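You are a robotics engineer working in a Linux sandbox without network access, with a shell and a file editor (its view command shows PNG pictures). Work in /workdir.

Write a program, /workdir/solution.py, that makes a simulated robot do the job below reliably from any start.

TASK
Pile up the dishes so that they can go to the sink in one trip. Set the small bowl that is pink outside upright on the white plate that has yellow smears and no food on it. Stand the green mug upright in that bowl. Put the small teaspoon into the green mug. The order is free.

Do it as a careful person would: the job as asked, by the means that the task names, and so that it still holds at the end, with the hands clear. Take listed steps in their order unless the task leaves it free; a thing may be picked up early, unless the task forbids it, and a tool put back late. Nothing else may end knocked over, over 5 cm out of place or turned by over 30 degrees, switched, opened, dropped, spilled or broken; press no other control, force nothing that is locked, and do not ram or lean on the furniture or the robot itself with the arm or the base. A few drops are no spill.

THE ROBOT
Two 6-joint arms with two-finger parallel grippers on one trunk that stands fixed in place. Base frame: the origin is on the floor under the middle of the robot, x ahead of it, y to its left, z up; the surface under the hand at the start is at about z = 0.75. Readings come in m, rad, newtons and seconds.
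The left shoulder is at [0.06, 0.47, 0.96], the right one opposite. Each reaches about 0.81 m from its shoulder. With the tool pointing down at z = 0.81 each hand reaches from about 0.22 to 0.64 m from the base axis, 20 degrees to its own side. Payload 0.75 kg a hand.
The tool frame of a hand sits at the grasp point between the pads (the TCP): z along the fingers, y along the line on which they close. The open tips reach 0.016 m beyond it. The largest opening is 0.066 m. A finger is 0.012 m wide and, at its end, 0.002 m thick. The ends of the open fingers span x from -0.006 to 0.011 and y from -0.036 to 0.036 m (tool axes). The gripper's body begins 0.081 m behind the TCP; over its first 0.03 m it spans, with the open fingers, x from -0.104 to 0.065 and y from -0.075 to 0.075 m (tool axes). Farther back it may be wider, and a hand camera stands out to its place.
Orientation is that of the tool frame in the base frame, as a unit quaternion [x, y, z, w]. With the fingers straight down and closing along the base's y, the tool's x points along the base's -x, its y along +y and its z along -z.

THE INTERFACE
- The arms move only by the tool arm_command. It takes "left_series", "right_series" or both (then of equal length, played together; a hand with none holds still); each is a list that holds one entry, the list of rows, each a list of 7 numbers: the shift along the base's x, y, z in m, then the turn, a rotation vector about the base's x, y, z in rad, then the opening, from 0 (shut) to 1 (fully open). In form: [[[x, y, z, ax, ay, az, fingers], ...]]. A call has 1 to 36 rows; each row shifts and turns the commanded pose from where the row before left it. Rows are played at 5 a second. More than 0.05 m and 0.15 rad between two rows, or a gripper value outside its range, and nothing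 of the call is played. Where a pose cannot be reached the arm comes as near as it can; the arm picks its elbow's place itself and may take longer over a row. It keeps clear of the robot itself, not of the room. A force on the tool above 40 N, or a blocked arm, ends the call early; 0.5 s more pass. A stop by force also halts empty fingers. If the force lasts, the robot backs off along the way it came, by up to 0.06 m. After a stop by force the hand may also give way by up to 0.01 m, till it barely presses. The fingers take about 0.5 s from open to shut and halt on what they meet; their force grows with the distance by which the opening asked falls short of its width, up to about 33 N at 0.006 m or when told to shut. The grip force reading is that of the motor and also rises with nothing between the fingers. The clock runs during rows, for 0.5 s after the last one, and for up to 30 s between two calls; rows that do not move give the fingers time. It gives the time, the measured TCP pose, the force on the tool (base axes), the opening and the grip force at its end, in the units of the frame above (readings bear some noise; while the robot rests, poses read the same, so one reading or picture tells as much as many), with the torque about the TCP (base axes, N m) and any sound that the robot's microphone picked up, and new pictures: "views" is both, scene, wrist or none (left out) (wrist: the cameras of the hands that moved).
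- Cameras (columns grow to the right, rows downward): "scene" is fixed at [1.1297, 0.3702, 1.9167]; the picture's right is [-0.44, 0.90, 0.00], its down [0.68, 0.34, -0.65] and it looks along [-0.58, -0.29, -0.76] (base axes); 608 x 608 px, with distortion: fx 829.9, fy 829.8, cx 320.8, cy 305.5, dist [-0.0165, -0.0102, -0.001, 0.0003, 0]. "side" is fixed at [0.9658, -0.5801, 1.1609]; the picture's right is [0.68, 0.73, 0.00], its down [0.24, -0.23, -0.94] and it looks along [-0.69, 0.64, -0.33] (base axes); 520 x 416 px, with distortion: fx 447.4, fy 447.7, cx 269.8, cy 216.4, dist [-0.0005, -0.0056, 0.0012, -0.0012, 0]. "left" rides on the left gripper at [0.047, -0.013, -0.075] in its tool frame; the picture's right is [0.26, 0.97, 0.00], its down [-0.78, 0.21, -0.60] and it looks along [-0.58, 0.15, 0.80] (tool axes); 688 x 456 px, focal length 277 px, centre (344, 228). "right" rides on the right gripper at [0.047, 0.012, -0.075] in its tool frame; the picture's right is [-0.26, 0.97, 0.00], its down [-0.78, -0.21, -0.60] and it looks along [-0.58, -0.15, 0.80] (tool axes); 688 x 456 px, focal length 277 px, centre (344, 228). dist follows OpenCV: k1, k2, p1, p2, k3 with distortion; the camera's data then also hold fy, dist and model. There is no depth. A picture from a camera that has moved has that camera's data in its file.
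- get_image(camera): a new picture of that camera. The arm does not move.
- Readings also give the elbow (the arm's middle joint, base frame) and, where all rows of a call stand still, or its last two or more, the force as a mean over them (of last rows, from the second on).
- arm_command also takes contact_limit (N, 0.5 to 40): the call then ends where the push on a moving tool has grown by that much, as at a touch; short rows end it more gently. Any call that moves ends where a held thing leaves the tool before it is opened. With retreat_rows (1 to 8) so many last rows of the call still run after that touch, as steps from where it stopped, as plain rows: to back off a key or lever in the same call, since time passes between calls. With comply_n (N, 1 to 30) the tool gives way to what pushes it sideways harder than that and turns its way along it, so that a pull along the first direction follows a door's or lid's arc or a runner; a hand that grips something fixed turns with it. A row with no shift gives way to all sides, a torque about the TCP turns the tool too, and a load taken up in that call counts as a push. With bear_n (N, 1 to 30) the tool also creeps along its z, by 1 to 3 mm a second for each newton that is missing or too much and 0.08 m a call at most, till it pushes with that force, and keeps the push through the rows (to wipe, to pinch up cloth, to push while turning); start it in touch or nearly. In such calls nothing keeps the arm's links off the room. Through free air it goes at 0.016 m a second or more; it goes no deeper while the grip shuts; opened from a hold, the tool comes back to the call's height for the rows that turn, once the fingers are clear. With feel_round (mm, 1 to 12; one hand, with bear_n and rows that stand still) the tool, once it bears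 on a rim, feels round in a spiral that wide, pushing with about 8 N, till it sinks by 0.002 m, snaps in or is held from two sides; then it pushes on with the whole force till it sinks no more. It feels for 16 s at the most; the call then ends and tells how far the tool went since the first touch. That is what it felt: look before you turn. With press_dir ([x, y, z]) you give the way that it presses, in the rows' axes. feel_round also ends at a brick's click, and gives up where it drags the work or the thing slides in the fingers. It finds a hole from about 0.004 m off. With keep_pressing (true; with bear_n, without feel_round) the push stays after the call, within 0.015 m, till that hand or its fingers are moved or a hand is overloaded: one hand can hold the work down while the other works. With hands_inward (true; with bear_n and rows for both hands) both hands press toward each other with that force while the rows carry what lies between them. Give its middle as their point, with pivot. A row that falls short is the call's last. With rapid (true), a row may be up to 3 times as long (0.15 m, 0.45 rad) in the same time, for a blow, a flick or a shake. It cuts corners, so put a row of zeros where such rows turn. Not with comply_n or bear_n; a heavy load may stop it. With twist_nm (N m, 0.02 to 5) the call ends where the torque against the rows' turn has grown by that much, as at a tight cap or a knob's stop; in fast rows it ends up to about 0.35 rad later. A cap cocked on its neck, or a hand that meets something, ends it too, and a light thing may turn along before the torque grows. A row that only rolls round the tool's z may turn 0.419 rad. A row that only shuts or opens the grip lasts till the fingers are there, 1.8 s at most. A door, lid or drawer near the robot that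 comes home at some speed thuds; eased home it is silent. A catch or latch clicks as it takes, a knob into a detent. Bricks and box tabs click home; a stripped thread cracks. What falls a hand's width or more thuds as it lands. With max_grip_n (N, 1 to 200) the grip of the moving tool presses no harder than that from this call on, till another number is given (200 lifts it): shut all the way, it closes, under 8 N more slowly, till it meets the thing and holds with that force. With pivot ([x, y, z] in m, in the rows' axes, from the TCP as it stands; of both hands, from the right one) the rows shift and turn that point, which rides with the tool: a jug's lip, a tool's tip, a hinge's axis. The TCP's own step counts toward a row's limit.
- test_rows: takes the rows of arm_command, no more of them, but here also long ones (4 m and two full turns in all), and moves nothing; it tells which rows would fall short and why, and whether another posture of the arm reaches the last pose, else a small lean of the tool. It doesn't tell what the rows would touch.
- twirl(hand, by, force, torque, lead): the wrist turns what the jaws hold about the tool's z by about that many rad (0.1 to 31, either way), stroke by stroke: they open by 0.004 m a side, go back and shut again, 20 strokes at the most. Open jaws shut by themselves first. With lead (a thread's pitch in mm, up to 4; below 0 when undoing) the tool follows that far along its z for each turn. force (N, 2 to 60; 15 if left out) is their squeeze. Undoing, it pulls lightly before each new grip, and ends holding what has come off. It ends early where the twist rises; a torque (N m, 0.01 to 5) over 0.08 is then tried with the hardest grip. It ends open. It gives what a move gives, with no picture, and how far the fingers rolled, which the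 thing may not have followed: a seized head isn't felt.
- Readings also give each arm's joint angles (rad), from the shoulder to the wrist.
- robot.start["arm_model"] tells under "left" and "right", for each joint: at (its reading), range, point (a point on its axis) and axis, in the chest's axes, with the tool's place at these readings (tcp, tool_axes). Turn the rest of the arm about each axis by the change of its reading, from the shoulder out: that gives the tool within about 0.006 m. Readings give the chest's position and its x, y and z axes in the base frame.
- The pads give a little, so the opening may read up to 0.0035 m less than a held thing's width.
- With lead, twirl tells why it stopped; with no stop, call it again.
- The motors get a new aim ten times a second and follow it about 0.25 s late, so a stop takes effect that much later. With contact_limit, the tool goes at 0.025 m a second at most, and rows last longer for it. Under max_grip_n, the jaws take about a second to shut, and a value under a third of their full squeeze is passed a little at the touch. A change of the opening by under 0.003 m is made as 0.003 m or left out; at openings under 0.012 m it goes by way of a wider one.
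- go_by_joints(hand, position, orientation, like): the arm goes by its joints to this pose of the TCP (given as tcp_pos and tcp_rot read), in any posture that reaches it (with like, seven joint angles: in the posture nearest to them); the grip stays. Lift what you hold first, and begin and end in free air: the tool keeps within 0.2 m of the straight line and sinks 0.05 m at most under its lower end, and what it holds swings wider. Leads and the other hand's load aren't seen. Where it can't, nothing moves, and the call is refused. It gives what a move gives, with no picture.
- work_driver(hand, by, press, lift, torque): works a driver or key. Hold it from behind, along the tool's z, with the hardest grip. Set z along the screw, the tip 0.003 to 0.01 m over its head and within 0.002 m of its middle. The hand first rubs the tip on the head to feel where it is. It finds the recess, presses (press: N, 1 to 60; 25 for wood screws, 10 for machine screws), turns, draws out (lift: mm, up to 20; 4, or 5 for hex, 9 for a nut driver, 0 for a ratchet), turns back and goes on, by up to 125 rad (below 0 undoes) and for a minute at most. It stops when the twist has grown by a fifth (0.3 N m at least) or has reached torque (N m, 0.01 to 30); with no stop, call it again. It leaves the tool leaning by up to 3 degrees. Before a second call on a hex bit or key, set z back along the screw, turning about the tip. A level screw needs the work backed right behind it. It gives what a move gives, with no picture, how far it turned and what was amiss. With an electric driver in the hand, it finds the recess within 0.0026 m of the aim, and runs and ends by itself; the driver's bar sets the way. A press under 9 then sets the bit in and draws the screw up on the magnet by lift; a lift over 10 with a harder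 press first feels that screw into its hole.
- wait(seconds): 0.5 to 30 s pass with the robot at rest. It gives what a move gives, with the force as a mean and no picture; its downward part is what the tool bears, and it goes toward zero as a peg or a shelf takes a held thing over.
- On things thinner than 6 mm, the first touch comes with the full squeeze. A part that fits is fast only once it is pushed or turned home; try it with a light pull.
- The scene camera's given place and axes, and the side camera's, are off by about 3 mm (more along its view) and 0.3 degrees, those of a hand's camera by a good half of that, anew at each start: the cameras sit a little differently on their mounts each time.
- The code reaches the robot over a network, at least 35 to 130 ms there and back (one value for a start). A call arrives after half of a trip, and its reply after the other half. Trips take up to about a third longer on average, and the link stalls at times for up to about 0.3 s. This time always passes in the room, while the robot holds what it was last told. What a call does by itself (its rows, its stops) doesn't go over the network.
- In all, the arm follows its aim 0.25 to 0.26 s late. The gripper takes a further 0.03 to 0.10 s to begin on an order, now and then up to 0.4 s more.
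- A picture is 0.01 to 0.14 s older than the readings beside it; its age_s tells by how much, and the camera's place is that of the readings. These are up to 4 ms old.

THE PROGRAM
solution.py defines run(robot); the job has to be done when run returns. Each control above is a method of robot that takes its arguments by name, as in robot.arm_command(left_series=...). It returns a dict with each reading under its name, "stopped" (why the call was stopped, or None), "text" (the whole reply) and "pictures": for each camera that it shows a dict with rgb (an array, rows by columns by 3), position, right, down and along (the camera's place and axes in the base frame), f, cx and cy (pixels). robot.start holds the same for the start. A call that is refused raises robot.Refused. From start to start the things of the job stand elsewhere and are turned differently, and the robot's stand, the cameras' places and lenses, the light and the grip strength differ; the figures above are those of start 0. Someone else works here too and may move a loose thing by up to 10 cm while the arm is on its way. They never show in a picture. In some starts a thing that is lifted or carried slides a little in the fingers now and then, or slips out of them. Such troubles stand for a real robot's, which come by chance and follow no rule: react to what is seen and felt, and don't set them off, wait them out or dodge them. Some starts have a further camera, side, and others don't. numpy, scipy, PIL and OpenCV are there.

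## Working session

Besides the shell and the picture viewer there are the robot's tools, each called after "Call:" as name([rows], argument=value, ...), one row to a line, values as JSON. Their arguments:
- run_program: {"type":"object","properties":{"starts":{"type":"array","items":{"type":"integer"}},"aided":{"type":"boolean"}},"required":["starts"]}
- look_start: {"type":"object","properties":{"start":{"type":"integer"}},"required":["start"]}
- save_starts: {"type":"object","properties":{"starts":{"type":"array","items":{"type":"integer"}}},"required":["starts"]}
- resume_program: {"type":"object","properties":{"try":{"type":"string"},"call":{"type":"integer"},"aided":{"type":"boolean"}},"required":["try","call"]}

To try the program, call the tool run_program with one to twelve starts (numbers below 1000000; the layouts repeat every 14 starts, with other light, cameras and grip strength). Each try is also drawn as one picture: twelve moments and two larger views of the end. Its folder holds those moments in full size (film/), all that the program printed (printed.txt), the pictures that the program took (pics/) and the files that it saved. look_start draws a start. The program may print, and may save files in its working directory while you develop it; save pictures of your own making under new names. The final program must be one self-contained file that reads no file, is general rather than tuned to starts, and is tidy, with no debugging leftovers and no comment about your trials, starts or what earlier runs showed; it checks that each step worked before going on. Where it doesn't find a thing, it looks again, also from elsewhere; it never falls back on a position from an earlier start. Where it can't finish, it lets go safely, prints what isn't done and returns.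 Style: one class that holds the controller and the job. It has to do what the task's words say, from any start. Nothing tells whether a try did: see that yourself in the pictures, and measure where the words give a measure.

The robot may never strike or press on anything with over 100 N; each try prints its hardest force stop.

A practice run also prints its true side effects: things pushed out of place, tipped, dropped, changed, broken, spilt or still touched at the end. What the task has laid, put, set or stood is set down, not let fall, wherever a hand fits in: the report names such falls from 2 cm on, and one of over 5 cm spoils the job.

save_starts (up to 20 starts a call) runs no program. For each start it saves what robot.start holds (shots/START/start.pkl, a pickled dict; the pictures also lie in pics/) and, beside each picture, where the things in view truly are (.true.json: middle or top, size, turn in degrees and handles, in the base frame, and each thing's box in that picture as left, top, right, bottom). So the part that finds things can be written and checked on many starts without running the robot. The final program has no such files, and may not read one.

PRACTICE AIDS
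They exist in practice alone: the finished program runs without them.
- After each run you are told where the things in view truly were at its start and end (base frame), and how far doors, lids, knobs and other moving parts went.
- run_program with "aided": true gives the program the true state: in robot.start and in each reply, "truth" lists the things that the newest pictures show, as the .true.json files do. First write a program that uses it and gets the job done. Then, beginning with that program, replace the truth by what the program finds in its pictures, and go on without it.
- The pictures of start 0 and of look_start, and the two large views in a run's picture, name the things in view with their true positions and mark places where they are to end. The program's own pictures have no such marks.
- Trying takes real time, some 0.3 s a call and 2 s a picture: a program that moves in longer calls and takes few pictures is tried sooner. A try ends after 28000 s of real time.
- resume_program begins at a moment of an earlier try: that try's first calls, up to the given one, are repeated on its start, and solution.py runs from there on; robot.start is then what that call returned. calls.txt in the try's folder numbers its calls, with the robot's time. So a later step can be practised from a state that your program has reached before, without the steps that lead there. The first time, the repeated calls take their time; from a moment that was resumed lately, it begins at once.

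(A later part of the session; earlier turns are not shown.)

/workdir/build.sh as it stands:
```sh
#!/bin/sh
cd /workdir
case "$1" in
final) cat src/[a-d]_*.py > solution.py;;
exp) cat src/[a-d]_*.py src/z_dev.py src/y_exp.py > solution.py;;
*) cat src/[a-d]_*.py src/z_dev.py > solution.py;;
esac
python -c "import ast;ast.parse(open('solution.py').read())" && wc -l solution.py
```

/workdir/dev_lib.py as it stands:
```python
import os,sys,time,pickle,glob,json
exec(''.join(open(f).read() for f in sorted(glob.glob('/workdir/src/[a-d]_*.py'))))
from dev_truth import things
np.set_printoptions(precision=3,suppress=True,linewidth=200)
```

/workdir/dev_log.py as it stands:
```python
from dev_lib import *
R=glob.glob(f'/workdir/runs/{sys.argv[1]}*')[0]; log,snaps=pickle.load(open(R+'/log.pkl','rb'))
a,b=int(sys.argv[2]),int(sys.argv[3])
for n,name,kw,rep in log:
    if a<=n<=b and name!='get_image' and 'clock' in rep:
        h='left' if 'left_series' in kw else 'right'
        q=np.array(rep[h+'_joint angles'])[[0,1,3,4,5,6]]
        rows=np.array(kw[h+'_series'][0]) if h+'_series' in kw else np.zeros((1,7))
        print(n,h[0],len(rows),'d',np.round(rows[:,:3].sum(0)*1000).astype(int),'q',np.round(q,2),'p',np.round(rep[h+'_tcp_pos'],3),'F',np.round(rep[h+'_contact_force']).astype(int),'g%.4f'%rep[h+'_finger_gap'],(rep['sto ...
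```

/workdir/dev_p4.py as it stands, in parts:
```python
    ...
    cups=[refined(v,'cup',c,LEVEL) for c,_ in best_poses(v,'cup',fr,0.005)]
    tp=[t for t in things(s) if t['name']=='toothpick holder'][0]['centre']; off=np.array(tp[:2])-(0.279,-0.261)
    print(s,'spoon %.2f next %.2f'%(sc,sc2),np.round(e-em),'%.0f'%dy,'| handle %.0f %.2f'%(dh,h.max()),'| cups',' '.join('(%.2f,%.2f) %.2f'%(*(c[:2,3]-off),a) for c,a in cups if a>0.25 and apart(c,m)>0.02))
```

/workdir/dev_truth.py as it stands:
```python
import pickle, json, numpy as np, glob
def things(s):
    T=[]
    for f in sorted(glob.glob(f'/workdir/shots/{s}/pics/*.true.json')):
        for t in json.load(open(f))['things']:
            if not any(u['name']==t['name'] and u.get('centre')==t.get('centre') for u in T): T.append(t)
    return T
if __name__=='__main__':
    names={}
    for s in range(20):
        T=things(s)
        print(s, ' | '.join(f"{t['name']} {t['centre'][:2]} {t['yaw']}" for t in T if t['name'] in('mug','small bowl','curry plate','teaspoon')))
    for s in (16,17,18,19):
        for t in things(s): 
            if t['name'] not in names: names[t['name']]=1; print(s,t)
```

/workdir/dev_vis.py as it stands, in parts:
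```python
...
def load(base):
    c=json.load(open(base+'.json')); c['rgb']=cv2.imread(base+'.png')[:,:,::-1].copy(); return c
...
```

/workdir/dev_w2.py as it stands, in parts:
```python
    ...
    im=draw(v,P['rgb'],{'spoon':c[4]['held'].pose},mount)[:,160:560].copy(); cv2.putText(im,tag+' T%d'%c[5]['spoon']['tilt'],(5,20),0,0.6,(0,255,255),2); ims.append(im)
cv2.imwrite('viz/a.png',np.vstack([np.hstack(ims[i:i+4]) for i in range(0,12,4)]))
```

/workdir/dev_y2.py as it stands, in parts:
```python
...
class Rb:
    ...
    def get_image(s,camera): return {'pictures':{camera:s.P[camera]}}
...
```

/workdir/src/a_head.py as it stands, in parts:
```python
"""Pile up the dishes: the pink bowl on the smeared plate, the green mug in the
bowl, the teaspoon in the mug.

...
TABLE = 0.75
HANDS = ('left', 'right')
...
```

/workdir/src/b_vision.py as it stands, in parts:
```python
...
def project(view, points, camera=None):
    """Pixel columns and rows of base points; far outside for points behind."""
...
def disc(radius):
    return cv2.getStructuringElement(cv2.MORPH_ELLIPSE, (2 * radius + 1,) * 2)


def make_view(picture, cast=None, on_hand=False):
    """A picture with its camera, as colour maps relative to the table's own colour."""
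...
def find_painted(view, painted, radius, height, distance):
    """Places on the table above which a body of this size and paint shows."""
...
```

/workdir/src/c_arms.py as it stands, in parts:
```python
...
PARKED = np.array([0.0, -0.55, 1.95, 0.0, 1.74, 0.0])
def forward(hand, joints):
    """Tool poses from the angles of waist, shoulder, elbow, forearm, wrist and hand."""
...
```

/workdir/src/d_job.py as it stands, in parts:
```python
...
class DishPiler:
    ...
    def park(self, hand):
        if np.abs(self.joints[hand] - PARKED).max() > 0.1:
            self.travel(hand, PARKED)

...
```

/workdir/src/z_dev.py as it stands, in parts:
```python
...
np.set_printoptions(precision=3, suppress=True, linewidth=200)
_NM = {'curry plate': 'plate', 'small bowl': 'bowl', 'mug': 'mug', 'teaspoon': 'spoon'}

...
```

View /workdir/runs/061_start216/film.png

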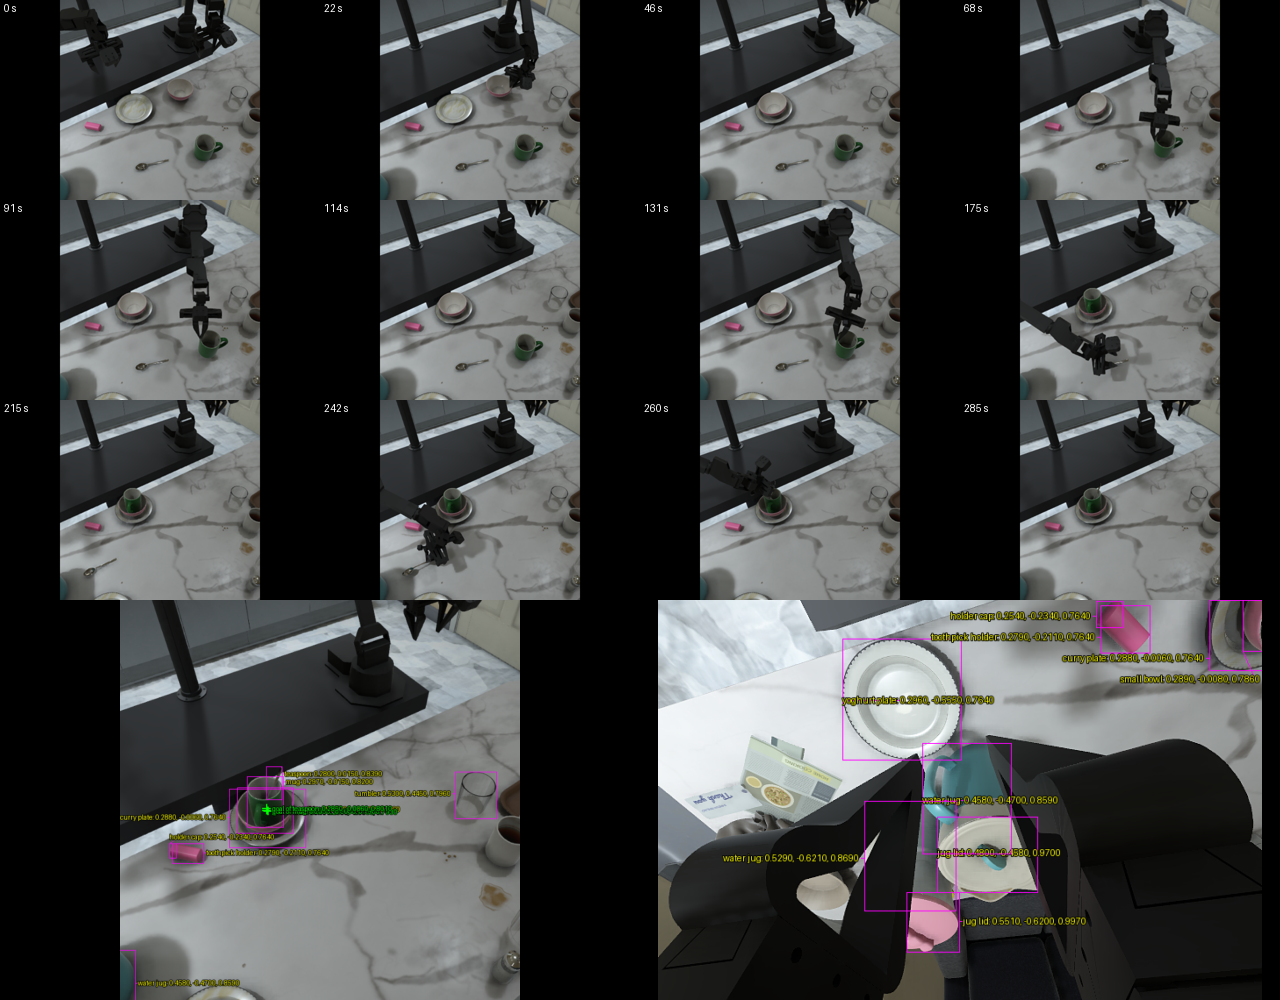

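```bash
cd /workdir && cat > dev_j1.py <<'E'
from dev_lib import *
R=glob.glob(f'/workdir/runs/{sys.argv[1]}*')[0]; log,snaps=pickle.load(open(R+'/log.pkl','rb'))
last={}
for n,name,kw,rep in log:
    T=rep.get('truth')
    if isinstance(T,dict): T=T.get('things')
    for t in T or []:
        if 'jug' in t['name']:
            k=(t['name'],round(t['centre'][0],1),t['size'][2])
            c=np.array(t['centre'])
            if k not in last or np.abs(c-last[k]).max()>0.0015: print(n,name,t['name'],c,t['size'],t['yaw'],t['tilt']); last[k]=c
for s in snaps:
    if s[0]=='survey': print(s[2],np.round(s[4]['clutter'],3)); break
print(forward('right',PARKED))
E
python dev_j1.py 061_start216; python dev_log.py 061_start216 113 192 | cut -c1-150 | awk '$2=="r" && $3>9'; grep -n "def find_clutter" -A48 src/b_vision.py; grep -n "def unseen" -A12 src/b_vision.py
```

```text
0 start jug lid [ 0.482 -0.452  0.97 ] [0.182, 0.149, 0.029] 28.0 0
2 arm_command water jug [ 0.46  -0.464  0.859] [0.229, 0.15, 0.218] 28.0 0
2 arm_command jug lid [ 0.551 -0.62   0.997] [0.162, 0.162, 0.032] 2.0 0
2 arm_command water jug [ 0.529 -0.621  0.869] [0.241, 0.166, 0.239] 2.0 0
134 arm_command water jug [ 0.459 -0.469  0.861] [0.229, 0.15, 0.218] 30.0 2
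134 arm_command jug lid [ 0.481 -0.46   0.972] [0.182, 0.149, 0.029] 30.0 2
138 arm_command water jug [ 0.457 -0.469  0.86 ] [0.229, 0.15, 0.218] 31.0 1
138 arm_command jug lid [ 0.479 -0.457  0.971] [0.182, 0.149, 0.029] 31.0 1
150 arm_command water jug [ 0.458 -0.471  0.859] [0.229, 0.15, 0.218] 31.0 0
150 arm_command jug lid [ 0.48  -0.459  0.97 ] [0.182, 0.149, 0.029] 31.0 0
2 [[  0.      0.      0.07    2.   ]
 [-50.      0.     50.2     0.85 ]
 [  0.525   0.452   0.05    0.85 ]
 [  0.666   0.416   0.05    0.85 ]
 [  0.254  -0.228   0.05    0.785]
 [  0.65    0.468   0.05    0.785]]
[[-1.     0.     0.002  0.25 ]
 [ 0.     1.     0.    -0.47 ]
 [-0.002  0.    -1.     1.098]
 [ 0.     0.     0.     1.   ]]
115 r 26 d [ 330  406 -240] q [ 0.58  0.85  1.08  0.44  0.68 -0.74] p [ 0.574 -0.066  0.85 ] F [-12  -8   3] g0.0422 
134 r 26 d [-114 -189  -10] q [ 0.28  0.63  1.77  1.04  0.83 -2.06] p [ 0.471 -0.22   0.798] F [ 15   7 -12] g0.0068 
151 r 25 d [-217 -251  283] q [ 0.01 -0.53  1.92 -0.02  1.75  0.01] p [ 0.255 -0.471  1.104] F [10  2  5] g0.0296 
153 r 21 d [ 11 486 -89] q [0.96 0.25 1.59 0.76 0.92 1.89] p [0.262 0.009 1.013] F [ -8 -14  -2] g0.0656 
156 r 20 d [ 113  -86 -110] q [0.83 0.56 1.29 0.18 1.28 0.49] p [ 0.372 -0.074  0.904] F [-15 -14  -2] g0.0415 
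157 r 20 d [ 103 -124  -65] q [ 0.73  0.87  1.01 -0.38  1.6  -0.81] p [ 0.477 -0.198  0.843] F [0 1 5] g0.0415 
172 r 35 d [-217  213  244] q [ 0.95  0.26  1.49  0.69  1.01 -1.17] p [0.271 0.009 1.033] F [13 17  2] g0.0068 
181 r 13 d [ -1   1 -99] q [ 0.94  0.41  1.71  0.94  0.74 -1.54] p [0.272 0.011 0.91 ] F [2 0 6] g0.0068 
190 r 23 d [ -29 -479  151] q [ 0.02 -0.55  1.93 -0.01  1.75  0.02] p [ 0.252 -0.468  1.104] F [11  0  8] g0.0296 
544:def find_clutter(view):
545-    """The other things on the table, as upright cylinders, and the view without the plates among them."""
546-    plates = [frame for frame, score in find_round(view, 'plate', WORK_AREA) if score > 0.2]
547-    for frame in plates:
548-        view = behind(view, {'plate': frame}, 5)
549-    cups = [frame for frame, score in find_round(view, 'cup', WORK_AREA) if score > 0.4]
550-    jugs = find_painted(view, (view.maps['teal'] > 0.05) & ~view.painted['green'], 0.04, 0.12, 0.15)
551-    trifles = find_painted(view, view.painted['pink'] & view.open_to['pink'], 0.012, 0.02, 0.08)
552-    kinds = ((plates, 0.1, 0.045), (cups, 0.05, 0.1), (jugs, 0.1, 0.24), (trifles, 0.05, 0.035))
553-    clutter = [[*frame[:2, 3], radius, TABLE + height] for frames, radius, height in kinds for frame in frames]
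554-    return np.reshape(clutter, (-1, 4)), view
555-
556-
557-def marks_under(view, name, frame, spots):
558-    """For a thing now at `frame`, how many points under it at each spot are out of sight or show a sharp edge."""
559-    marked = (cv2.morphologyEx(view.maps['dark'], cv2.MORPH_GRADIENT, disc(1)) > 0.14) | ~view.open_to['dark']
560-    marked &= ~covered(view, placed(frame, underside(name)), 5)
561-    points = grid(*[np.arange(-0.08, 0.081, 0.004)] * 2, [0.0])
562-    points = points[np.abs(points[:, 1]) < 0.04 if name == 'spoon' else np.linalg.norm(points, axis=1) < 0.08]
563-    return marked[pixel_index(view, project(view, placed(spots, points)))].sum(-1)
564-
565-
566-def unseen(view, points):
567-    """Whether points are as low as a cup's rim, at places where a cup would not be fully in the picture."""
568-    pixels = project(view, points)
569-    at_border = (pixels < 15) | (pixels > np.subtract(view.clear.shape[::-1], 15))
570-    return (points[..., 2] < TABLE + 0.125) & at_border.any(-1)
566:def unseen(view, points):
567-    """Whether points are as low as a cup's rim, at places where a cup would not be fully in the picture."""
568-    pixels = project(view, points)
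569-    at_border = (pixels < 15) | (pixels > np.subtract(view.clear.shape[::-1], 15))
570-    return (points[..., 2] < TABLE + 0.125) & at_border.any(-1)
```

```bash
cd /workdir && cat dev_lib.py; grep -n "def find_painted" -A22 src/b_vision.py; cat > dev_j2.py <<'E'
from dev_lib import *
import json
class R: pass
def one(s):
    r=R(); r.start=pickle.load(open(f'shots/{s}/start.pkl','rb'))
    view=make_view(r.start['pictures']['scene'],None,False)
    jugs=find_painted(view,(view.maps['teal'] > 0.05) & ~view.painted['green'], 0.04, 0.12, 0.15)
    T={}
    for f in glob.glob(f'shots/{s}/**/*.true.json',recursive=True):
        d=json.load(open(f)); d=d['things'] if isinstance(d,dict) else d
        for t in d:
            if t['name']=='jug lid': T[t['size'][0]]=t['centre']
    print(s,[np.round(j[:2,3],2) for j in jugs],T, ((view.maps['teal'] > 0.05) & ~view.painted['green']).sum())
for s in range(28): one(s)
E
python dev_j2.py
```

```text
import os,sys,time,pickle,glob,json
exec(''.join(open(f).read() for f in sorted(glob.glob('/workdir/src/[a-d]_*.py'))))
from dev_truth import things
np.set_printoptions(precision=3,suppress=True,linewidth=200)
535:def find_painted(view, painted, radius, height, distance):
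536-    """Places on the table above which a body of this size and paint shows."""
537-    spots = on_level(WORK_AREA, radius / 2)
538-    body = np.concatenate([radius * heading(circle(6)) + level * UP for level in np.linspace(0, height, 4)])
539-    index = pixel_index(view, project(view, placed(spots, body)))
540-    scores = np.where(view.clear[index], 2.0 * painted[index] - 1, 0).mean(-1)
541-    return [frame for frame, _ in peaks(spots, scores, 0.3, distance, most=3)]
542-
543-
544-def find_clutter(view):
545-    """The other things on the table, as upright cylinders, and the view without the plates among them."""
546-    plates = [frame for frame, score in find_round(view, 'plate', WORK_AREA) if score > 0.2]
547-    for frame in plates:
548-        view = behind(view, {'plate': frame}, 5)
549-    cups = [frame for frame, score in find_round(view, 'cup', WORK_AREA) if score > 0.4]
550-    jugs = find_painted(view, (view.maps['teal'] > 0.05) & ~view.painted['green'], 0.04, 0.12, 0.15)
551-    trifles = find_painted(view, view.painted['pink'] & view.open_to['pink'], 0.012, 0.02, 0.08)
552-    kinds = ((plates, 0.1, 0.045), (cups, 0.05, 0.1), (jugs, 0.1, 0.24), (trifles, 0.05, 0.035))
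553-    clutter = [[*frame[:2, 3], radius, TABLE + height] for frames, radius, height in kinds for frame in frames]
554-    return np.reshape(clutter, (-1, 4)), view
555-
556-
557-def marks_under(view, name, frame, spots):
0 [array([ 0.48, -0.48])] {} 5700
1 [array([ 0.46, -0.58])] {} 5641
2 [array([ 0.42, -0.58])] {} 4020
3 [array([ 0.5 , -0.54])] {} 6386
4 [] {} 16
5 [array([ 0.46, -0.54])] {} 6830
6 [] {} 10579
7 [] {} 2243
8 [array([ 0.46, -0.64])] {} 6206
9 [] {} 3
10 [] {} 2367
11 [array([ 0.46, -0.5 ]), array([ 0.48, -0.66])] {} 7238
12 [array([ 0.5 , -0.52])] {} 5333
13 [] {} 16
14 [array([ 0.48, -0.48])] {} 5618
15 [array([ 0.46, -0.58])] {} 4929
16 [array([ 0.44, -0.58])] {0.182: [0.432, -0.602, 0.97]} 3950
17 [] {} 2904
18 [] {0.182: [0.482, -0.502, 0.97]} 0
19 [] {} 94
20 [] {0.182: [0.482, -0.452, 0.97]} 1305
21 [array([ 0.46, -0.54])] {} 4279
22 [array([ 0.44, -0.66])] {} 3308
23 [] {} 0
24 [] {0.182: [0.482, -0.752, 0.97]} 10
25 [] {0.182: [0.482, -0.502, 0.97]} 2
26 [] {} 882
27 [] {} 6568
```

```bash
cd /workdir && cat > dev_j2.py <<'E'
from dev_lib import *
import json
class R: pass
tiles=[]
def one(s):
    r=R(); r.start=pickle.load(open(f'shots/{s}/start.pkl','rb'))
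    view=make_view(r.start['pictures']['scene'],None,False)
    m=(view.maps['teal'] > 0.05) & ~view.painted['green']
    jugs=find_painted(view,m, 0.04, 0.12, 0.15)
    T={}
    for f in glob.glob(f'shots/{s}/**/*.true.json',recursive=True):
        d=json.load(open(f)); d=d['things'] if isinstance(d,dict) else d
        for t in d: T.setdefault(t['name'],np.array(t['centre']))
    h=T['toothpick holder']; jug=np.r_[h[:2]+(0.203,-0.241),TABLE]
    print(s,'jug',jug[:2],project(view,jug[None]).round()[0],[np.round(j[:2,3],2) for j in jugs],'plate',T['curry plate'][:2],'bowl',T['small bowl'][:2],'spoon',T['teaspoon'][:2])
    im=r.start['pictures']['scene']['rgb'][250:,:200].copy(); im2=im.copy(); im2[m[250:,:200]]=(255,0,0)
    cv2.putText(im,str(s),(5,20),0,.7,(255,255,0),2)
    tiles.append(np.vstack([im,im2]))
for s in range(60): one(s)
sel=[0,4,6,7,10,17,20,27]
cv2.imwrite('viz/a.png',np.hstack([tiles[i] for i in sel])[...,::-1])
E
python dev_j2.py | awk 'NR<=30'
```

```text
0 jug [ 0.482 -0.502] [ 50. 318.] [array([ 0.48, -0.48])] plate [ 0.292 -0.047] bowl [0.427 0.224] spoon [ 0.644 -0.107]
1 jug [ 0.482 -0.602] [ 95. 272.] [array([ 0.46, -0.58])] plate [ 0.348 -0.159] bowl [0.316 0.138] spoon [ 0.613 -0.237]
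2 jug [ 0.432 -0.602] [ 12. 437.] [array([ 0.42, -0.58])] plate [ 0.296 -0.202] bowl [0.35  0.037] spoon [ 0.617 -0.111]
3 jug [ 0.482 -0.552] [ 80. 582.] [array([ 0.5 , -0.54])] plate [ 0.366 -0.136] bowl [0.277 0.179] spoon [ 0.636 -0.207]
4 jug [ 0.482 -0.502] [-178.  561.] [] plate [ 0.35  -0.026] bowl [0.412 0.218] spoon [ 0.541 -0.087]
5 jug [ 0.482 -0.552] [130. 155.] [array([ 0.46, -0.54])] plate [ 0.382 -0.108] bowl [0.389 0.251] spoon [ 0.619 -0.108]
6 jug [ 0.482 -0.452] [211. 683.] [] plate [ 0.288 -0.006] bowl [0.33  0.241] spoon [ 0.577 -0.072]
7 jug [ 0.482 -0.552] [ 45. 624.] [] plate [ 0.286 -0.118] bowl [0.257 0.155] spoon [ 0.576 -0.16 ]
8 jug [ 0.481 -0.652] [126. 223.] [array([ 0.46, -0.64])] plate [ 0.34  -0.224] bowl [0.278 0.146] spoon [ 0.621 -0.366]
9 jug [ 0.482 -0.602] [-39. 531.] [] plate [ 0.303 -0.177] bowl [0.328 0.2  ] spoon [ 0.56  -0.215]
10 jug [ 0.482 -0.752] [ -2. 533.] [] plate [ 0.342 -0.304] bowl [ 0.278 -0.033] spoon [ 0.616 -0.245]
11 jug [ 0.482 -0.502] [197. 176.] [array([ 0.46, -0.5 ]), array([ 0.48, -0.66])] plate [ 0.301 -0.099] bowl [0.422 0.145] spoon [ 0.529 -0.125]
12 jug [ 0.482 -0.552] [ 55. 584.] [array([ 0.5 , -0.52])] plate [ 0.291 -0.086] bowl [0.432 0.154] spoon [ 0.653 -0.121]
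13 jug [ 0.482 -0.552] [-78. 524.] [] plate [ 0.335 -0.065] bowl [0.342 0.226] spoon [ 0.625 -0.204]
14 jug [ 0.482 -0.502] [ 75. 295.] [array([ 0.48, -0.48])] plate [ 0.292 -0.047] bowl [0.427 0.224] spoon [ 0.644 -0.107]
15 jug [ 0.482 -0.602] [ 36. 615.] [array([ 0.46, -0.58])] plate [ 0.348 -0.159] bowl [0.316 0.138] spoon [ 0.613 -0.237]
16 jug [ 0.432 -0.602] [ -7. 578.] [array([ 0.44, -0.58])] plate [ 0.296 -0.202] bowl [0.35  0.037] spoon [ 0.617 -0.111]
17 jug [ 0.482 -0.552] [ -5. 516.] [] plate [ 0.366 -0.136] bowl [0.277 0.179] spoon [ 0.636 -0.207]
18 jug [ 0.482 -0.502] [-150.  378.] [] plate [ 0.35  -0.026] bowl [0.412 0.218] spoon [ 0.541 -0.087]
19 jug [ 0.482 -0.552] [-47. 320.] [] plate [ 0.382 -0.108] bowl [0.389 0.251] spoon [ 0.619 -0.108]
20 jug [ 0.482 -0.452] [ -7. 648.] [] plate [ 0.288 -0.006] bowl [0.33  0.241] spoon [ 0.577 -0.072]
21 jug [ 0.482 -0.552] [ 15. 595.] [array([ 0.46, -0.54])] plate [ 0.286 -0.118] bowl [0.257 0.155] spoon [ 0.576 -0.16 ]
22 jug [ 0.482 -0.652] [  6. 370.] [array([ 0.44, -0.66])] plate [ 0.34  -0.224] bowl [0.278 0.146] spoon [ 0.621 -0.366]
23 jug [ 0.482 -0.602] [-104.  503.] [] plate [ 0.303 -0.177] bowl [0.328 0.2  ] spoon [ 0.56  -0.215]
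24 jug [ 0.482 -0.752] [-75. 542.] [] plate [ 0.342 -0.304] bowl [ 0.278 -0.033] spoon [ 0.616 -0.245]
25 jug [ 0.482 -0.502] [-65. 353.] [] plate [ 0.301 -0.099] bowl [0.422 0.145] spoon [ 0.529 -0.125]
26 jug [ 0.482 -0.552] [110. 657.] [] plate [ 0.291 -0.086] bowl [0.432 0.154] spoon [ 0.653 -0.121]
27 jug [ 0.482 -0.552] [237. 744.] [] plate [ 0.335 -0.065] bowl [0.342 0.226] spoon [ 0.625 -0.204]
28 jug [ 0.482 -0.502] [124. 264.] [array([ 0.44, -0.52])] plate [ 0.292 -0.047] bowl [0.427 0.224] spoon [ 0.644 -0.107]
29 jug [ 0.482 -0.602] [-41. 360.] [] plate [ 0.348 -0.159] bowl [0.316 0.138] spoon [ 0.613 -0.237]
```

View /workdir/viz/a.png

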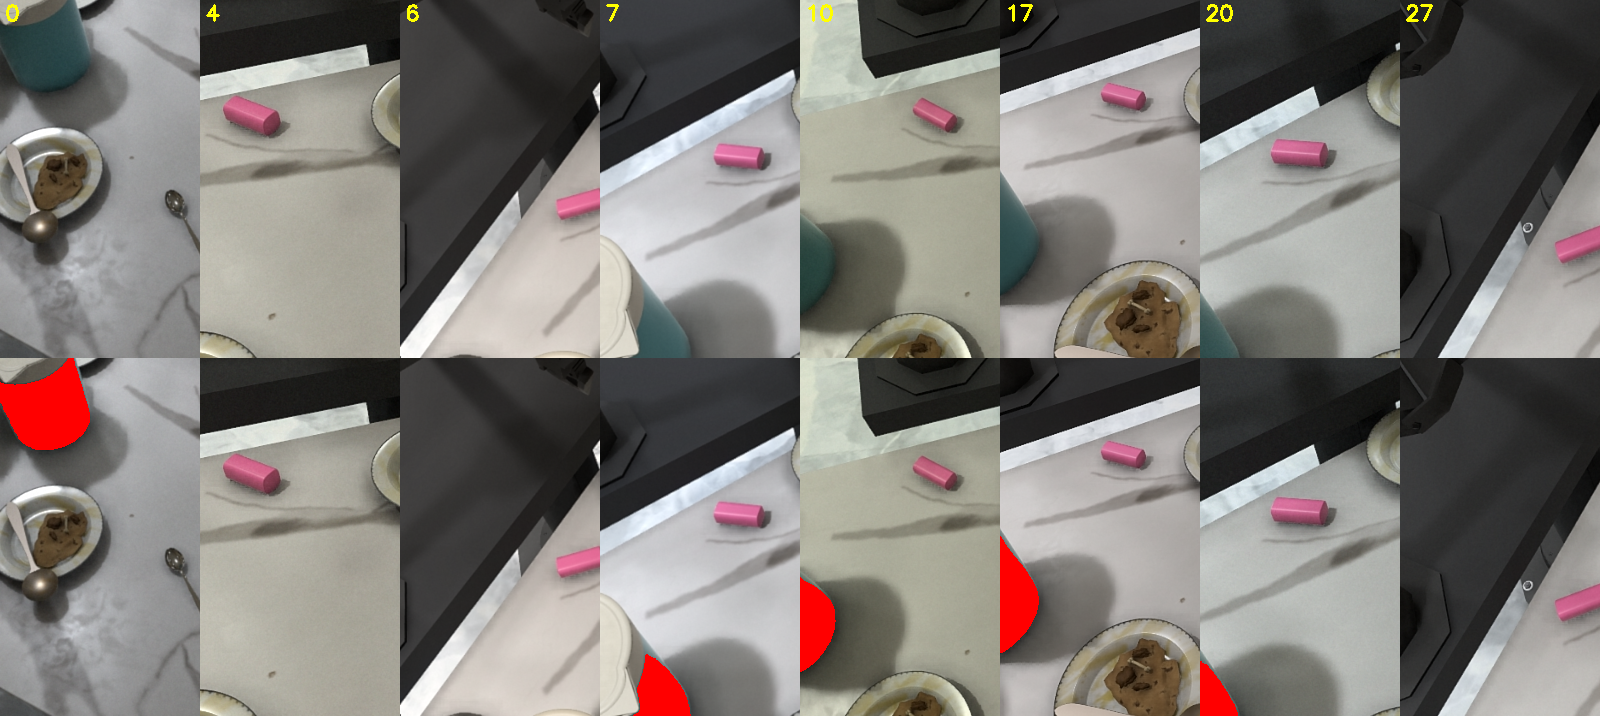

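```bash
cd /workdir && cp src/y_exp.py src/y_drop2.txt && cat > src/y_exp.py <<'E'

class _Exp(_Dev):
    def run(self):
        for hand in HANDS:
            self.park(hand)
        pics = {c: self.robot.get_image(camera=c)['pictures'][c] for c in ('scene', 'left', 'right')}
        _pickle.dump((pics, self.robot.last, [e[3].get('truth') for e in self.robot.log], self.robot.start), open('park.pkl', 'wb'))


_Job = _Exp
E
./build.sh exp; sed -n 1,140p src/b_vision.py
```

```text
1964 solution.py

# -------------------------------------------------------------------- vision

def project(view, points, camera=None):
    """Pixel columns and rows of base points; far outside for points behind."""
    camera = view.camera if camera is None else camera
    local = (points - camera[..., None, :3, 3]) @ camera[..., :3, :3]
    depth = np.maximum(local[..., 2], 1e-4)
    x, y = local[..., 0] / depth, local[..., 1] / depth
    if view.dist is not None:
        k1, k2, p1, p2, k3 = view.dist
        r2 = np.minimum(x * x + y * y, 2.0)
        k = 1 + r2 * (k1 + r2 * (k2 + r2 * k3))
        x, y = (x * k + 2 * p1 * x * y + p2 * (r2 + 2 * x * x),
                y * k + p1 * (r2 + 2 * y * y) + 2 * p2 * x * y)
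    return np.stack([view.fx * x + view.cx - 0.5, view.fy * y + view.cy - 0.5], -1)


def pixel_index(view, pixels):
    """Nearest rows and columns; what lies outside falls on the hidden border."""
    rows, columns = view.clear.shape
    return (np.clip(pixels[..., 1] + 0.5, 0, rows - 1).astype(np.intp),
            np.clip(pixels[..., 0] + 0.5, 0, columns - 1).astype(np.intp))


def disc(radius):
    return cv2.getStructuringElement(cv2.MORPH_ELLIPSE, (2 * radius + 1,) * 2)


def make_view(picture, cast=None, on_hand=False):
    """A picture with its camera, as colour maps relative to the table's own colour."""
    axes = np.array([picture['right'], picture['down'], picture['along']], float).T
    view = SimpleNamespace(
        camera=pose(picture['position'], Rotation.from_matrix(axes).as_matrix()),
        fx=picture['f'], fy=picture.get('fy', picture['f']), cx=picture['cx'], cy=picture['cy'],
        dist=picture.get('dist'), on_hand=on_hand, votes={})
    rgb = cv2.GaussianBlur(np.asarray(picture['rgb'], np.float32), (0, 0), 0.6)
    view.clear = np.zeros(rgb.shape[:2], bool)
    view.clear[2:-2, 2:-2] = True

    index = pixel_index(view, project(view, grid(np.arange(0.24, 0.8, 0.01), np.arange(-0.4, 0.4, 0.01), [TABLE])))
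    table = rgb[index][view.clear[index]]
    if len(table) < 200:
        table = rgb.reshape(-1, 3)[::29]
    bright = table.mean(1)
    table = table[bright >= 0.55 * np.percentile(bright, 90)]
    view.cast = np.median(table / (table.mean(1, keepdims=True) + 1e-3), 0) if cast is None else cast
    red, green, blue = cv2.split(rgb / (view.cast * max(np.median(table.mean(1)), 20.0)).astype(np.float32))

    total = red + green + blue + 0.25
    view.light = (red + green + blue) / 3
    view.maps = {'dark': -0.4 * np.log(total / 3),
                 'pink': np.clip(np.minimum(red + blue - 2 * green, 2 * (red - green)) / total, 0, 1),
                 'green': np.clip((green - np.maximum(red, blue)) / total, 0, 1),
                 'yellow': (np.minimum(red, green) - blue) / total,
                 'brown': np.minimum(red - green, green - blue) / total,
                 'teal': (np.minimum(green, blue) - red) / total}
    view.painted = {'pink': view.maps['pink'] > 0.08, 'green': view.maps['green'] > 0.06}
    black = (view.light < 0.3) & ~view.painted['pink'] & ~view.painted['green']
    if on_hand:
        # The fingers reach no higher into the picture than this.
        black[:int(view.cy - 0.34 * view.fy)] = False
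    black = cv2.morphologyEx(black.astype(np.uint8), cv2.MORPH_OPEN, disc(3))
    _, labels, sizes, _ = cv2.connectedComponentsWithStats(black)
    robot = sizes[:, cv2.CC_STAT_AREA] > 4000
    robot[labels[~view.clear]], robot[0] = True, False
    view.clear &= cv2.dilate(robot[labels].astype(np.uint8), disc(3)) == 0
    view.open_to = {'pink': view.clear & ~view.painted['green'], 'green': view.clear & ~view.painted['pink']}
    view.open_to['dark'] = view.open_to['pink'] & view.open_to['green']
    return view


def without(view, hidden):
    """A copy of a view in which these pixels count for nothing."""
    open_to = {colour: mask & ~hidden for colour, mask in view.open_to.items()}
    return SimpleNamespace(**{**vars(view), 'open_to': open_to})


def behind(view, things, margin=2):
    """The view without the pixels that these round things cover."""
    for name, frame in things.items():
        view = without(view, silhouette(view, name, frame, margin))
    return view


def within_bowl(view, frame):
    """The view without the bowl's own wall, which hides the foot of what stands in it."""
    opening = covered(view, placed(frame, rim_points('bowl', 40) * (0.9, 0.9, 1)))
    return without(view, silhouette(view, 'bowl', frame, 2) & ~opening)


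def edge_votes(view, colour, slack):
    """Per direction (16) and pixel: does the colour rise that way within `slack` pixels?"""
    if (colour, slack) not in view.votes:
        across = cv2.Sobel(view.maps[colour], cv2.CV_32F, 1, 0) / 4
        down = cv2.Sobel(view.maps[colour], cv2.CV_32F, 0, 1) / 4
        size = np.hypot(across, down) + 1e-6
        low, high = (0.03, 0.09) if colour == 'dark' else (0.012, 0.035)
        strength = np.clip((size - low) / (high - low), 0, 1) * view.clear
        layers = []
        for angle in circle(16):
            agreement = (across * np.float32(np.cos(angle)) + down * np.float32(np.sin(angle))) / size
            layer = strength * np.clip((agreement - 0.85) / 0.1, 0, 1)
            layers.append(cv2.dilate((255 * layer).astype(np.uint8), disc(slack)))
        view.votes[colour, slack] = np.stack(layers)
    return view.votes[colour, slack]


def rim_points(name, count):
    return ROUND[name].ring * heading(circle(count)) + ROUND[name].rim * UP


def outward(pixels):
    """Normals of a projected rim that is seen from its open side."""
    along = np.roll(pixels, -1, -2) - np.roll(pixels, 1, -2)
    return unit(np.stack([-along[..., 1], along[..., 0]], -1))


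def wall_points(name, count):
    """Points on the coloured outside, and their normals."""
    height, radius = ROUND[name].wall.T
    around = heading(circle(count))[:, None]
    normals = unit(around - np.gradient(radius, height)[:, None] * UP)
    return (radius[:, None] * around + height[:, None] * UP).reshape(-1, 3), normals.reshape(-1, 3)


def end_for_end(name, frames, camera):
    """The turn that lets the mug's pale bottom stand in for its opening where the camera faces that end."""
    height = ((camera[..., :3, 3] - frames[..., :3, 3]) * frames[..., :3, 2]).sum(-1)[..., None, None]
    return np.where(height < ROUND[name].height / 2, MUG_FLIP, np.eye(4)) if name == 'mug' else np.eye(4)


def rim_votes(view, name, frames, slack, camera, count):
    """For points round a rim: whether its edge shows there, whether they are in sight, and their pixels."""
    shape = ROUND[name]
    pixels = project(view, placed(frames, rim_points(name, count)), camera)
    normals, index = outward(pixels), pixel_index(view, pixels)
    direction = np.round(np.arctan2(normals[..., 1], normals[..., 0]) * 8 / np.pi).astype(np.intp) % 16
    layers = edge_votes(view, shape.colour, slack)
    votes = layers[(direction, *index)]
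```

Call:
run_program(starts=[4,6,7,9,10,11,17,216], aided=true)

```text
start 4: the program ran to its end; ended at 8 s after 5 calls; force stops 0; side effects: none; picture: runs/062_start4/film.png
truly, at the start (base frame, m): small bowl middle [0.412, 0.218, 0.781], turned 51.0 degrees; curry plate middle [0.35, -0.026, 0.764], turned 2.0 degrees; mug middle [0.589, 0.112, 0.797], turned -91.0 degrees; teaspoon middle [0.541, -0.087, 0.757], turned -175.0 degrees; toothpick holder middle [0.279, -0.261, 0.764], turned -46.0 degrees; holder cap middle [0.254, -0.284, 0.764], turned -49.0 degrees
truly, at the end (base frame, m): small bowl middle [0.412, 0.218, 0.781], turned 51.0 degrees; curry plate middle [0.35, -0.026, 0.764], turned 2.0 degrees; mug middle [0.589, 0.112, 0.797], turned -91.0 degrees; teaspoon middle [0.541, -0.087, 0.757], turned -175.0 degrees; jug lid middle [0.482, -0.502, 0.97], turned 28.0 degrees; water jug middle [0.46, -0.514, 0.859], turned 28.0 degrees; yoghurt plate middle [0.296, -0.605, 0.764], turned -15.0 degrees; jug lid middle [0.551, -0.67, 0.997], turned 2.0 degrees; holder cap middle [0.254, -0.284, 0.764], turned -49.0 degrees; toothpick holder middle [0.279, -0.261, 0.764], turned -46.0 degrees; water jug middle [0.529, -0.671, 0.869], turned 2.0 degrees; tumbler middle [0.53, 0.395, 0.796], turned -90.0 degrees
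                                                                                                                                                                                                                                                                                                                                                                                                                                                                                                                                                                                                                                                                                                                                                                                                                                                                                                                                                                                                                                                                                                                                                                                                                                                                                                                                                                                                                                                                                                                                                                                                                                                                                                                                                                                                                                                                                                                                                                                                                                                                                                                                                                                                                                                                                                                                                                                                                                                                                                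                                
TILTS {'b': 0, 'p': 0, 'm': 0, 's': 0}
END calls 5 clock 7.8 cpu 0

start 6: the program ran to its end; ended at 7 s after 5 calls; force stops 0; side effects: none; picture: runs/062_start6/film.png
truly, at the start (base frame, m): small bowl middle [0.33, 0.241, 0.781], turned 34.0 degrees; curry plate middle [0.288, -0.006, 0.764], turned -61.0 degrees; mug middle [0.659, 0.148, 0.797], turned 59.0 degrees; teaspoon middle [0.577, -0.072, 0.757], turned -107.0 degrees; toothpick holder middle [0.279, -0.211, 0.764], turned -46.0 degrees; holder cap middle [0.254, -0.234, 0.764], turned -49.0 degrees
truly, at the end (base frame, m): small bowl middle [0.33, 0.241, 0.781], turned 34.0 degrees; curry plate middle [0.288, -0.006, 0.764], turned -61.0 degrees; mug middle [0.659, 0.148, 0.797], turned 59.0 degrees; teaspoon middle [0.577, -0.072, 0.757], turned -107.0 degrees; jug lid middle [0.482, -0.452, 0.97], turned 28.0 degrees; water jug middle [0.46, -0.464, 0.859], turned 28.0 degrees; yoghurt plate middle [0.296, -0.555, 0.764], turned -15.0 degrees; jug lid middle [0.551, -0.62, 0.997], turned 2.0 degrees; holder cap middle [0.254, -0.234, 0.764], turned -49.0 degrees; water jug middle [0.529, -0.621, 0.869], turned 2.0 degrees; toothpick holder middle [0.279, -0.211, 0.764], turned -46.0 degrees; tumbler middle [0.53, 0.445, 0.796], turned -90.0 degrees
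                                                                                                                                                                                                                                                                                                                                                                                                                                                                                                                                                                                                                                                                                                                                                                                                                                                                                                                                                                                                                                                                                                                                                                                                                                                                                                                                                                                                                                                                                                                                                                                                                                                                                                                                                                                                                                                                                                                                                                                                                                                                                                                                                                                                                                                                                                                                                                                                                                                                                                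                                
TILTS {'b': 0, 'p': 0, 'm': 0, 's': 0}
END calls 5 clock 7.1 cpu 0

start 7: the program ran to its end; ended at 8 s after 5 calls; force stops 0; side effects: none; picture: runs/062_start7/film.png
truly, at the start (base frame, m): small bowl middle [0.257, 0.155, 0.781], turned 169.0 degrees; curry plate middle [0.286, -0.118, 0.764], turned -103.0 degrees; mug middle [0.519, 0.141, 0.797], turned 76.0 degrees; teaspoon middle [0.576, -0.16, 0.757], turned -47.0 degrees; toothpick holder middle [0.279, -0.311, 0.764], turned -46.0 degrees; holder cap middle [0.254, -0.334, 0.764], turned -49.0 degrees; tumbler middle [0.53, 0.345, 0.796], turned -90.0 degrees; mug middle [0.665, 0.325, 0.797], turned 110.0 degrees
truly, at the end (base frame, m): small bowl middle [0.257, 0.155, 0.781], turned 169.0 degrees; curry plate middle [0.286, -0.118, 0.764], turned -103.0 degrees; mug middle [0.519, 0.141, 0.797], turned 76.0 degrees; teaspoon middle [0.576, -0.16, 0.757], turned -47.0 degrees; jug lid middle [0.482, -0.552, 0.97], turned 28.0 degrees; water jug middle [0.46, -0.564, 0.859], turned 28.0 degrees; holder cap middle [0.254, -0.334, 0.764], turned -49.0 degrees; toothpick holder middle [0.279, -0.311, 0.764], turned -46.0 degrees; yoghurt plate middle [0.296, -0.655, 0.764], turned -15.0 degrees; jug lid middle [0.551, -0.72, 0.997], turned 2.0 degrees; tumbler middle [0.53, 0.345, 0.796], turned -90.0 degrees
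                                                                                                                                                                                                                                                                                                                                                                                                                                                                                                                                                                                                                                                                                                                                                                                                                                                                                                                                                                                                                                                                                                                                                                                                                                                                                                                                                                                                                                                                                                                                                                                                                                                                                                                                                                                                                                                                                                                                                                                                                                                                                                                                                                                                                                                                                                                                                                                                                                                                                                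                                
TILTS {'b': 0, 'p': 0, 'm': 0, 's': 0}
END calls 5 clock 7.6 cpu 0

start 9: the program ran to its end; ended at 8 s after 5 calls; force stops 0; side effects: none; picture: runs/062_start9/film.png
truly, at the start (base frame, m): small bowl middle [0.328, 0.2, 0.781], turned -44.0 degrees; curry plate middle [0.303, -0.177, 0.764], turned -85.0 degrees; mug middle [0.566, 0.007, 0.797], turned 92.0 degrees; teaspoon middle [0.56, -0.215, 0.757], turned 66.0 degrees; tumbler middle [0.53, 0.295, 0.796], turned -90.0 degrees; bread crumb middle [0.61, 0.15, 0.752], turned -90.0 degrees; toothpick holder middle [0.279, -0.361, 0.764], turned -46.0 degrees; mug middle [0.665, 0.275, 0.797], turned 110.0 degrees; holder cap middle [0.255, -0.384, 0.764], turned -49.0 degrees
truly, at the end (base frame, m): small bowl middle [0.328, 0.2, 0.781], turned -44.0 degrees; curry plate middle [0.303, -0.177, 0.764], turned -85.0 degrees; mug middle [0.566, 0.007, 0.797], turned 92.0 degrees; teaspoon middle [0.56, -0.215, 0.757], turned 66.0 degrees; jug lid middle [0.482, -0.602, 0.97], turned 28.0 degrees; holder cap middle [0.255, -0.384, 0.764], turned -49.0 degrees; toothpick holder middle [0.279, -0.361, 0.764], turned -46.0 degrees; water jug middle [0.46, -0.614, 0.859], turned 28.0 degrees; yoghurt plate middle [0.296, -0.705, 0.764], turned -15.0 degrees; jug lid middle [0.551, -0.77, 0.997], turned 2.0 degrees
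                                                                                                                                                                                                                                                                                                                                                                                                                                                                                                                                                                                                                                                                                                                                                                                                                                                                                                                                                                                                                                                                                                                                                                                                                                                                                                                                                                                                                                                                                                                                                                                                                                                                                                                                                                                                                                                                                                                                                                                                                                                                                                                                                                                                                                                                                                                                                                                                                                                                                                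                                
TILTS {'b': 0, 'p': 0, 'm': 0, 's': 0}
END calls 5 clock 7.3 cpu 0

start 10: the program ran to its end; ended at 9 s after 5 calls; force stops 0; side effects: none; picture: runs/062_start10/film.png
truly, at the start (base frame, m): small bowl middle [0.278, -0.033, 0.781], turned 32.0 degrees; curry plate middle [0.342, -0.304, 0.764], turned 53.0 degrees; mug middle [0.524, -0.231, 0.797], turned -90.0 degrees; teaspoon middle [0.616, -0.245, 0.757], turned 98.0 degrees; tumbler middle [0.53, 0.145, 0.796], turned -90.0 degrees; toothpick holder middle [0.279, -0.511, 0.764], turned -46.0 degrees
truly, at the end (base frame, m): small bowl middle [0.278, -0.033, 0.781], turned 32.0 degrees; curry plate middle [0.342, -0.304, 0.764], turned 53.0 degrees; mug middle [0.524, -0.231, 0.797], turned -90.0 degrees; teaspoon middle [0.616, -0.245, 0.757], turned 98.0 degrees; toothpick holder middle [0.279, -0.511, 0.764], turned -46.0 degrees; holder cap middle [0.255, -0.534, 0.764], turned -49.0 degrees; jug lid middle [0.482, -0.752, 0.97], turned 28.0 degrees; water jug middle [0.46, -0.764, 0.859], turned 28.0 degrees
                                                                                                                                                                                                                                                                                                                                                                                                                                                                                                                                                                                                                                                                                                                                                                                                                                                                                                                                                                                                                                                                                                                                                                                                                                                                    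                                                                                                                                                                                                                                                                                                                                                                                                                                                                                                                                                                                                                                                                                                                                                                                                                                                                                                                                                                                                                                                                                                                                                                                                                                                            
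TILTS {'b': 0, 'p': 0, 'm': 0, 's': 0}
END calls 5 clock 8.4 cpu 0

start 11: the program ran to its end; ended at 8 s after 5 calls; force stops 0; side effects: none; picture: runs/062_start11/film.png
truly, at the start (base frame, m): small bowl middle [0.422, 0.145, 0.781], turned 34.0 degrees; curry plate middle [0.301, -0.099, 0.764], turned 79.0 degrees; mug middle [0.643, 0.088, 0.797], turned -134.0 degrees; teaspoon middle [0.529, -0.125, 0.757], turned 50.0 degrees; toothpick holder middle [0.279, -0.261, 0.764], turned -46.0 degrees; holder cap middle [0.255, -0.284, 0.764], turned -49.0 degrees; tumbler middle [0.53, 0.395, 0.796], turned -90.0 degrees; bread crumb middle [0.61, 0.25, 0.752], turned -90.0 degrees; bread crumb middle [0.617, 0.261, 0.752], turned 10.0 degrees
truly, at the end (base frame, m): small bowl middle [0.422, 0.145, 0.781], turned 34.0 degrees; curry plate middle [0.301, -0.099, 0.764], turned 79.0 degrees; mug middle [0.643, 0.088, 0.797], turned -134.0 degrees; teaspoon middle [0.529, -0.125, 0.757], turned 50.0 degrees; jug lid middle [0.482, -0.502, 0.97], turned 28.0 degrees; water jug middle [0.46, -0.514, 0.859], turned 28.0 degrees; yoghurt plate middle [0.296, -0.605, 0.764], turned -15.0 degrees; holder cap middle [0.255, -0.284, 0.764], turned -49.0 degrees; jug lid middle [0.551, -0.67, 0.997], turned 2.0 degrees; toothpick holder middle [0.279, -0.261, 0.764], turned -46.0 degrees; water jug middle [0.529, -0.671, 0.869], turned 2.0 degrees; tumbler middle [0.53, 0.395, 0.796], turned -90.0 degrees
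                                                                                                                                                                                                                                                                                                                                                                                                                                                                                                                                                                                                                                                                                                                                                                                                                                                                                                                                                                                                                                                                                                                                                                                                                                                                                                                                                                                                                                                                                                                                                                                                                                                                                                                                                                                                                                                                                                                                                                                                                                                                                                                                                                                                                                                                                                                                                                                                                                                                                                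                                
TILTS {'b': 0, 'p': 0, 'm': 0, 's': 0}
END calls 5 clock 8.1 cpu 0

start 17: the program ran to its end; ended at 7 s after 5 calls; force stops 0; side effects: none; picture: runs/062_start17/film.png
truly, at the start (base frame, m): small bowl middle [0.277, 0.179, 0.781], turned -153.0 degrees; curry plate middle [0.366, -0.136, 0.764], turned 12.0 degrees; mug middle [0.504, 0.168, 0.797], turned 166.0 degrees; teaspoon middle [0.636, -0.207, 0.757], turned -174.0 degrees; tumbler middle [0.53, 0.345, 0.796], turned -90.0 degrees; bread crumb middle [0.61, 0.2, 0.752], turned -90.0 degrees; toothpick holder middle [0.279, -0.311, 0.764], turned -46.0 degrees; holder cap middle [0.254, -0.334, 0.764], turned -49.0 degrees; mug middle [0.665, 0.325, 0.797], turned 110.0 degrees
truly, at the end (base frame, m): small bowl middle [0.277, 0.179, 0.781], turned -153.0 degrees; curry plate middle [0.366, -0.136, 0.764], turned 12.0 degrees; mug middle [0.504, 0.168, 0.797], turned 166.0 degrees; teaspoon middle [0.636, -0.207, 0.757], turned -174.0 degrees; jug lid middle [0.482, -0.552, 0.97], turned 28.0 degrees; water jug middle [0.46, -0.564, 0.859], turned 28.0 degrees; holder cap middle [0.254, -0.334, 0.764], turned -49.0 degrees; toothpick holder middle [0.279, -0.311, 0.764], turned -46.0 degrees; yoghurt plate middle [0.296, -0.655, 0.764], turned -15.0 degrees; jug lid middle [0.551, -0.72, 0.997], turned 2.0 degrees; tumbler middle [0.53, 0.345, 0.796], turned -90.0 degrees
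                                                                                                                                                                                                                                                                                                                                                                                                                                                                                                                                                                                                                                                                                                                                                                                                                                                                                                                                                                                                                                                                                                                                                                                                                                                                                                                                                                                                                                                                                                                                                                                                                                                                                                                                                                                                                                                                                                                                                                                                                                                                                                                                                                                                                                                                                                                                                                                                                                                                                                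                                
TILTS {'b': 0, 'p': 0, 'm': 0, 's': 0}
END calls 5 clock 7.2 cpu 0

start 216: the program ran to its end; ended at 7 s after 5 calls; force stops 0; side effects: none; picture: runs/062_start216/film.png
truly, at the start (base frame, m): small bowl middle [0.33, 0.241, 0.781], turned 34.0 degrees; curry plate middle [0.288, -0.006, 0.764], turned -61.0 degrees; mug middle [0.659, 0.148, 0.797], turned 59.0 degrees; teaspoon middle [0.577, -0.072, 0.757], turned -107.0 degrees; toothpick holder middle [0.279, -0.211, 0.764], turned -46.0 degrees; tumbler middle [0.53, 0.445, 0.796], turned -90.0 degrees; holder cap middle [0.254, -0.234, 0.764], turned -49.0 degrees; mug middle [0.665, 0.425, 0.797], turned 110.0 degrees; jug lid middle [0.482, -0.452, 0.97], turned 28.0 degrees
truly, at the end (base frame, m): small bowl middle [0.33, 0.241, 0.781], turned 34.0 degrees; curry plate middle [0.288, -0.006, 0.764], turned -61.0 degrees; mug middle [0.659, 0.148, 0.797], turned 59.0 degrees; teaspoon middle [0.577, -0.072, 0.757], turned -107.0 degrees; jug lid middle [0.482, -0.452, 0.97], turned 28.0 degrees; water jug middle [0.46, -0.464, 0.859], turned 28.0 degrees; yoghurt plate middle [0.296, -0.555, 0.764], turned -15.0 degrees; jug lid middle [0.551, -0.62, 0.997], turned 2.0 degrees; holder cap middle [0.254, -0.234, 0.764], turned -49.0 degrees; water jug middle [0.529, -0.621, 0.869], turned 2.0 degrees; toothpick holder middle [0.279, -0.211, 0.764], turned -46.0 degrees; tumbler middle [0.53, 0.445, 0.796], turned -90.0 degrees
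                                                                                                                                                                                                                                                                                                                                                                                                                                                                                                                                                                                                                                                                                                                                                                                                                                                                                                                                                                                                                                                                                                                                                                                                                                                                                                                                                                                                                                                                                                                                                                                                                                                                                                                                                                                                                                                                                                                                                                                                                                                                                                                                                                                                                                                                                                                                                                                                                                                                                                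                                
TILTS {'b': 0, 'p': 0, 'm': 0, 's': 0}
END calls 5 clock 7.0 cpu 0
```

```bash
cd /workdir; cat > dev_j3.py <<'E'
from dev_lib import *
rows=[]
for s in (4,6,7,9,10,11,17,216):
    pics,last,T,start=pickle.load(open(f'runs/062_start{s}/park.pkl','rb'))
    row=[]
    for c in('left','right'):
        v=make_view(pics[c],None,True)
        im=pics[c]['rgb'].copy()
        if c=='right':
            m=(v.maps['teal']>0.05)&~v.painted['green']; e=cv2.morphologyEx(m.astype(np.uint8),cv2.MORPH_GRADIENT,disc(1))>0
            im[e]=(255,0,0); im[~v.clear]=im[~v.clear]//2+(0,0,60)
        row.append(cv2.resize(im,None,fx=.55,fy=.55,interpolation=cv2.INTER_AREA))
    rows.append(np.hstack(row))
cv2.imwrite('viz/a.png',np.hstack([np.vstack(rows[:4]),np.vstack(rows[4:])])[...,::-1])
E
python dev_j3.py
```

```text
(no output)
```

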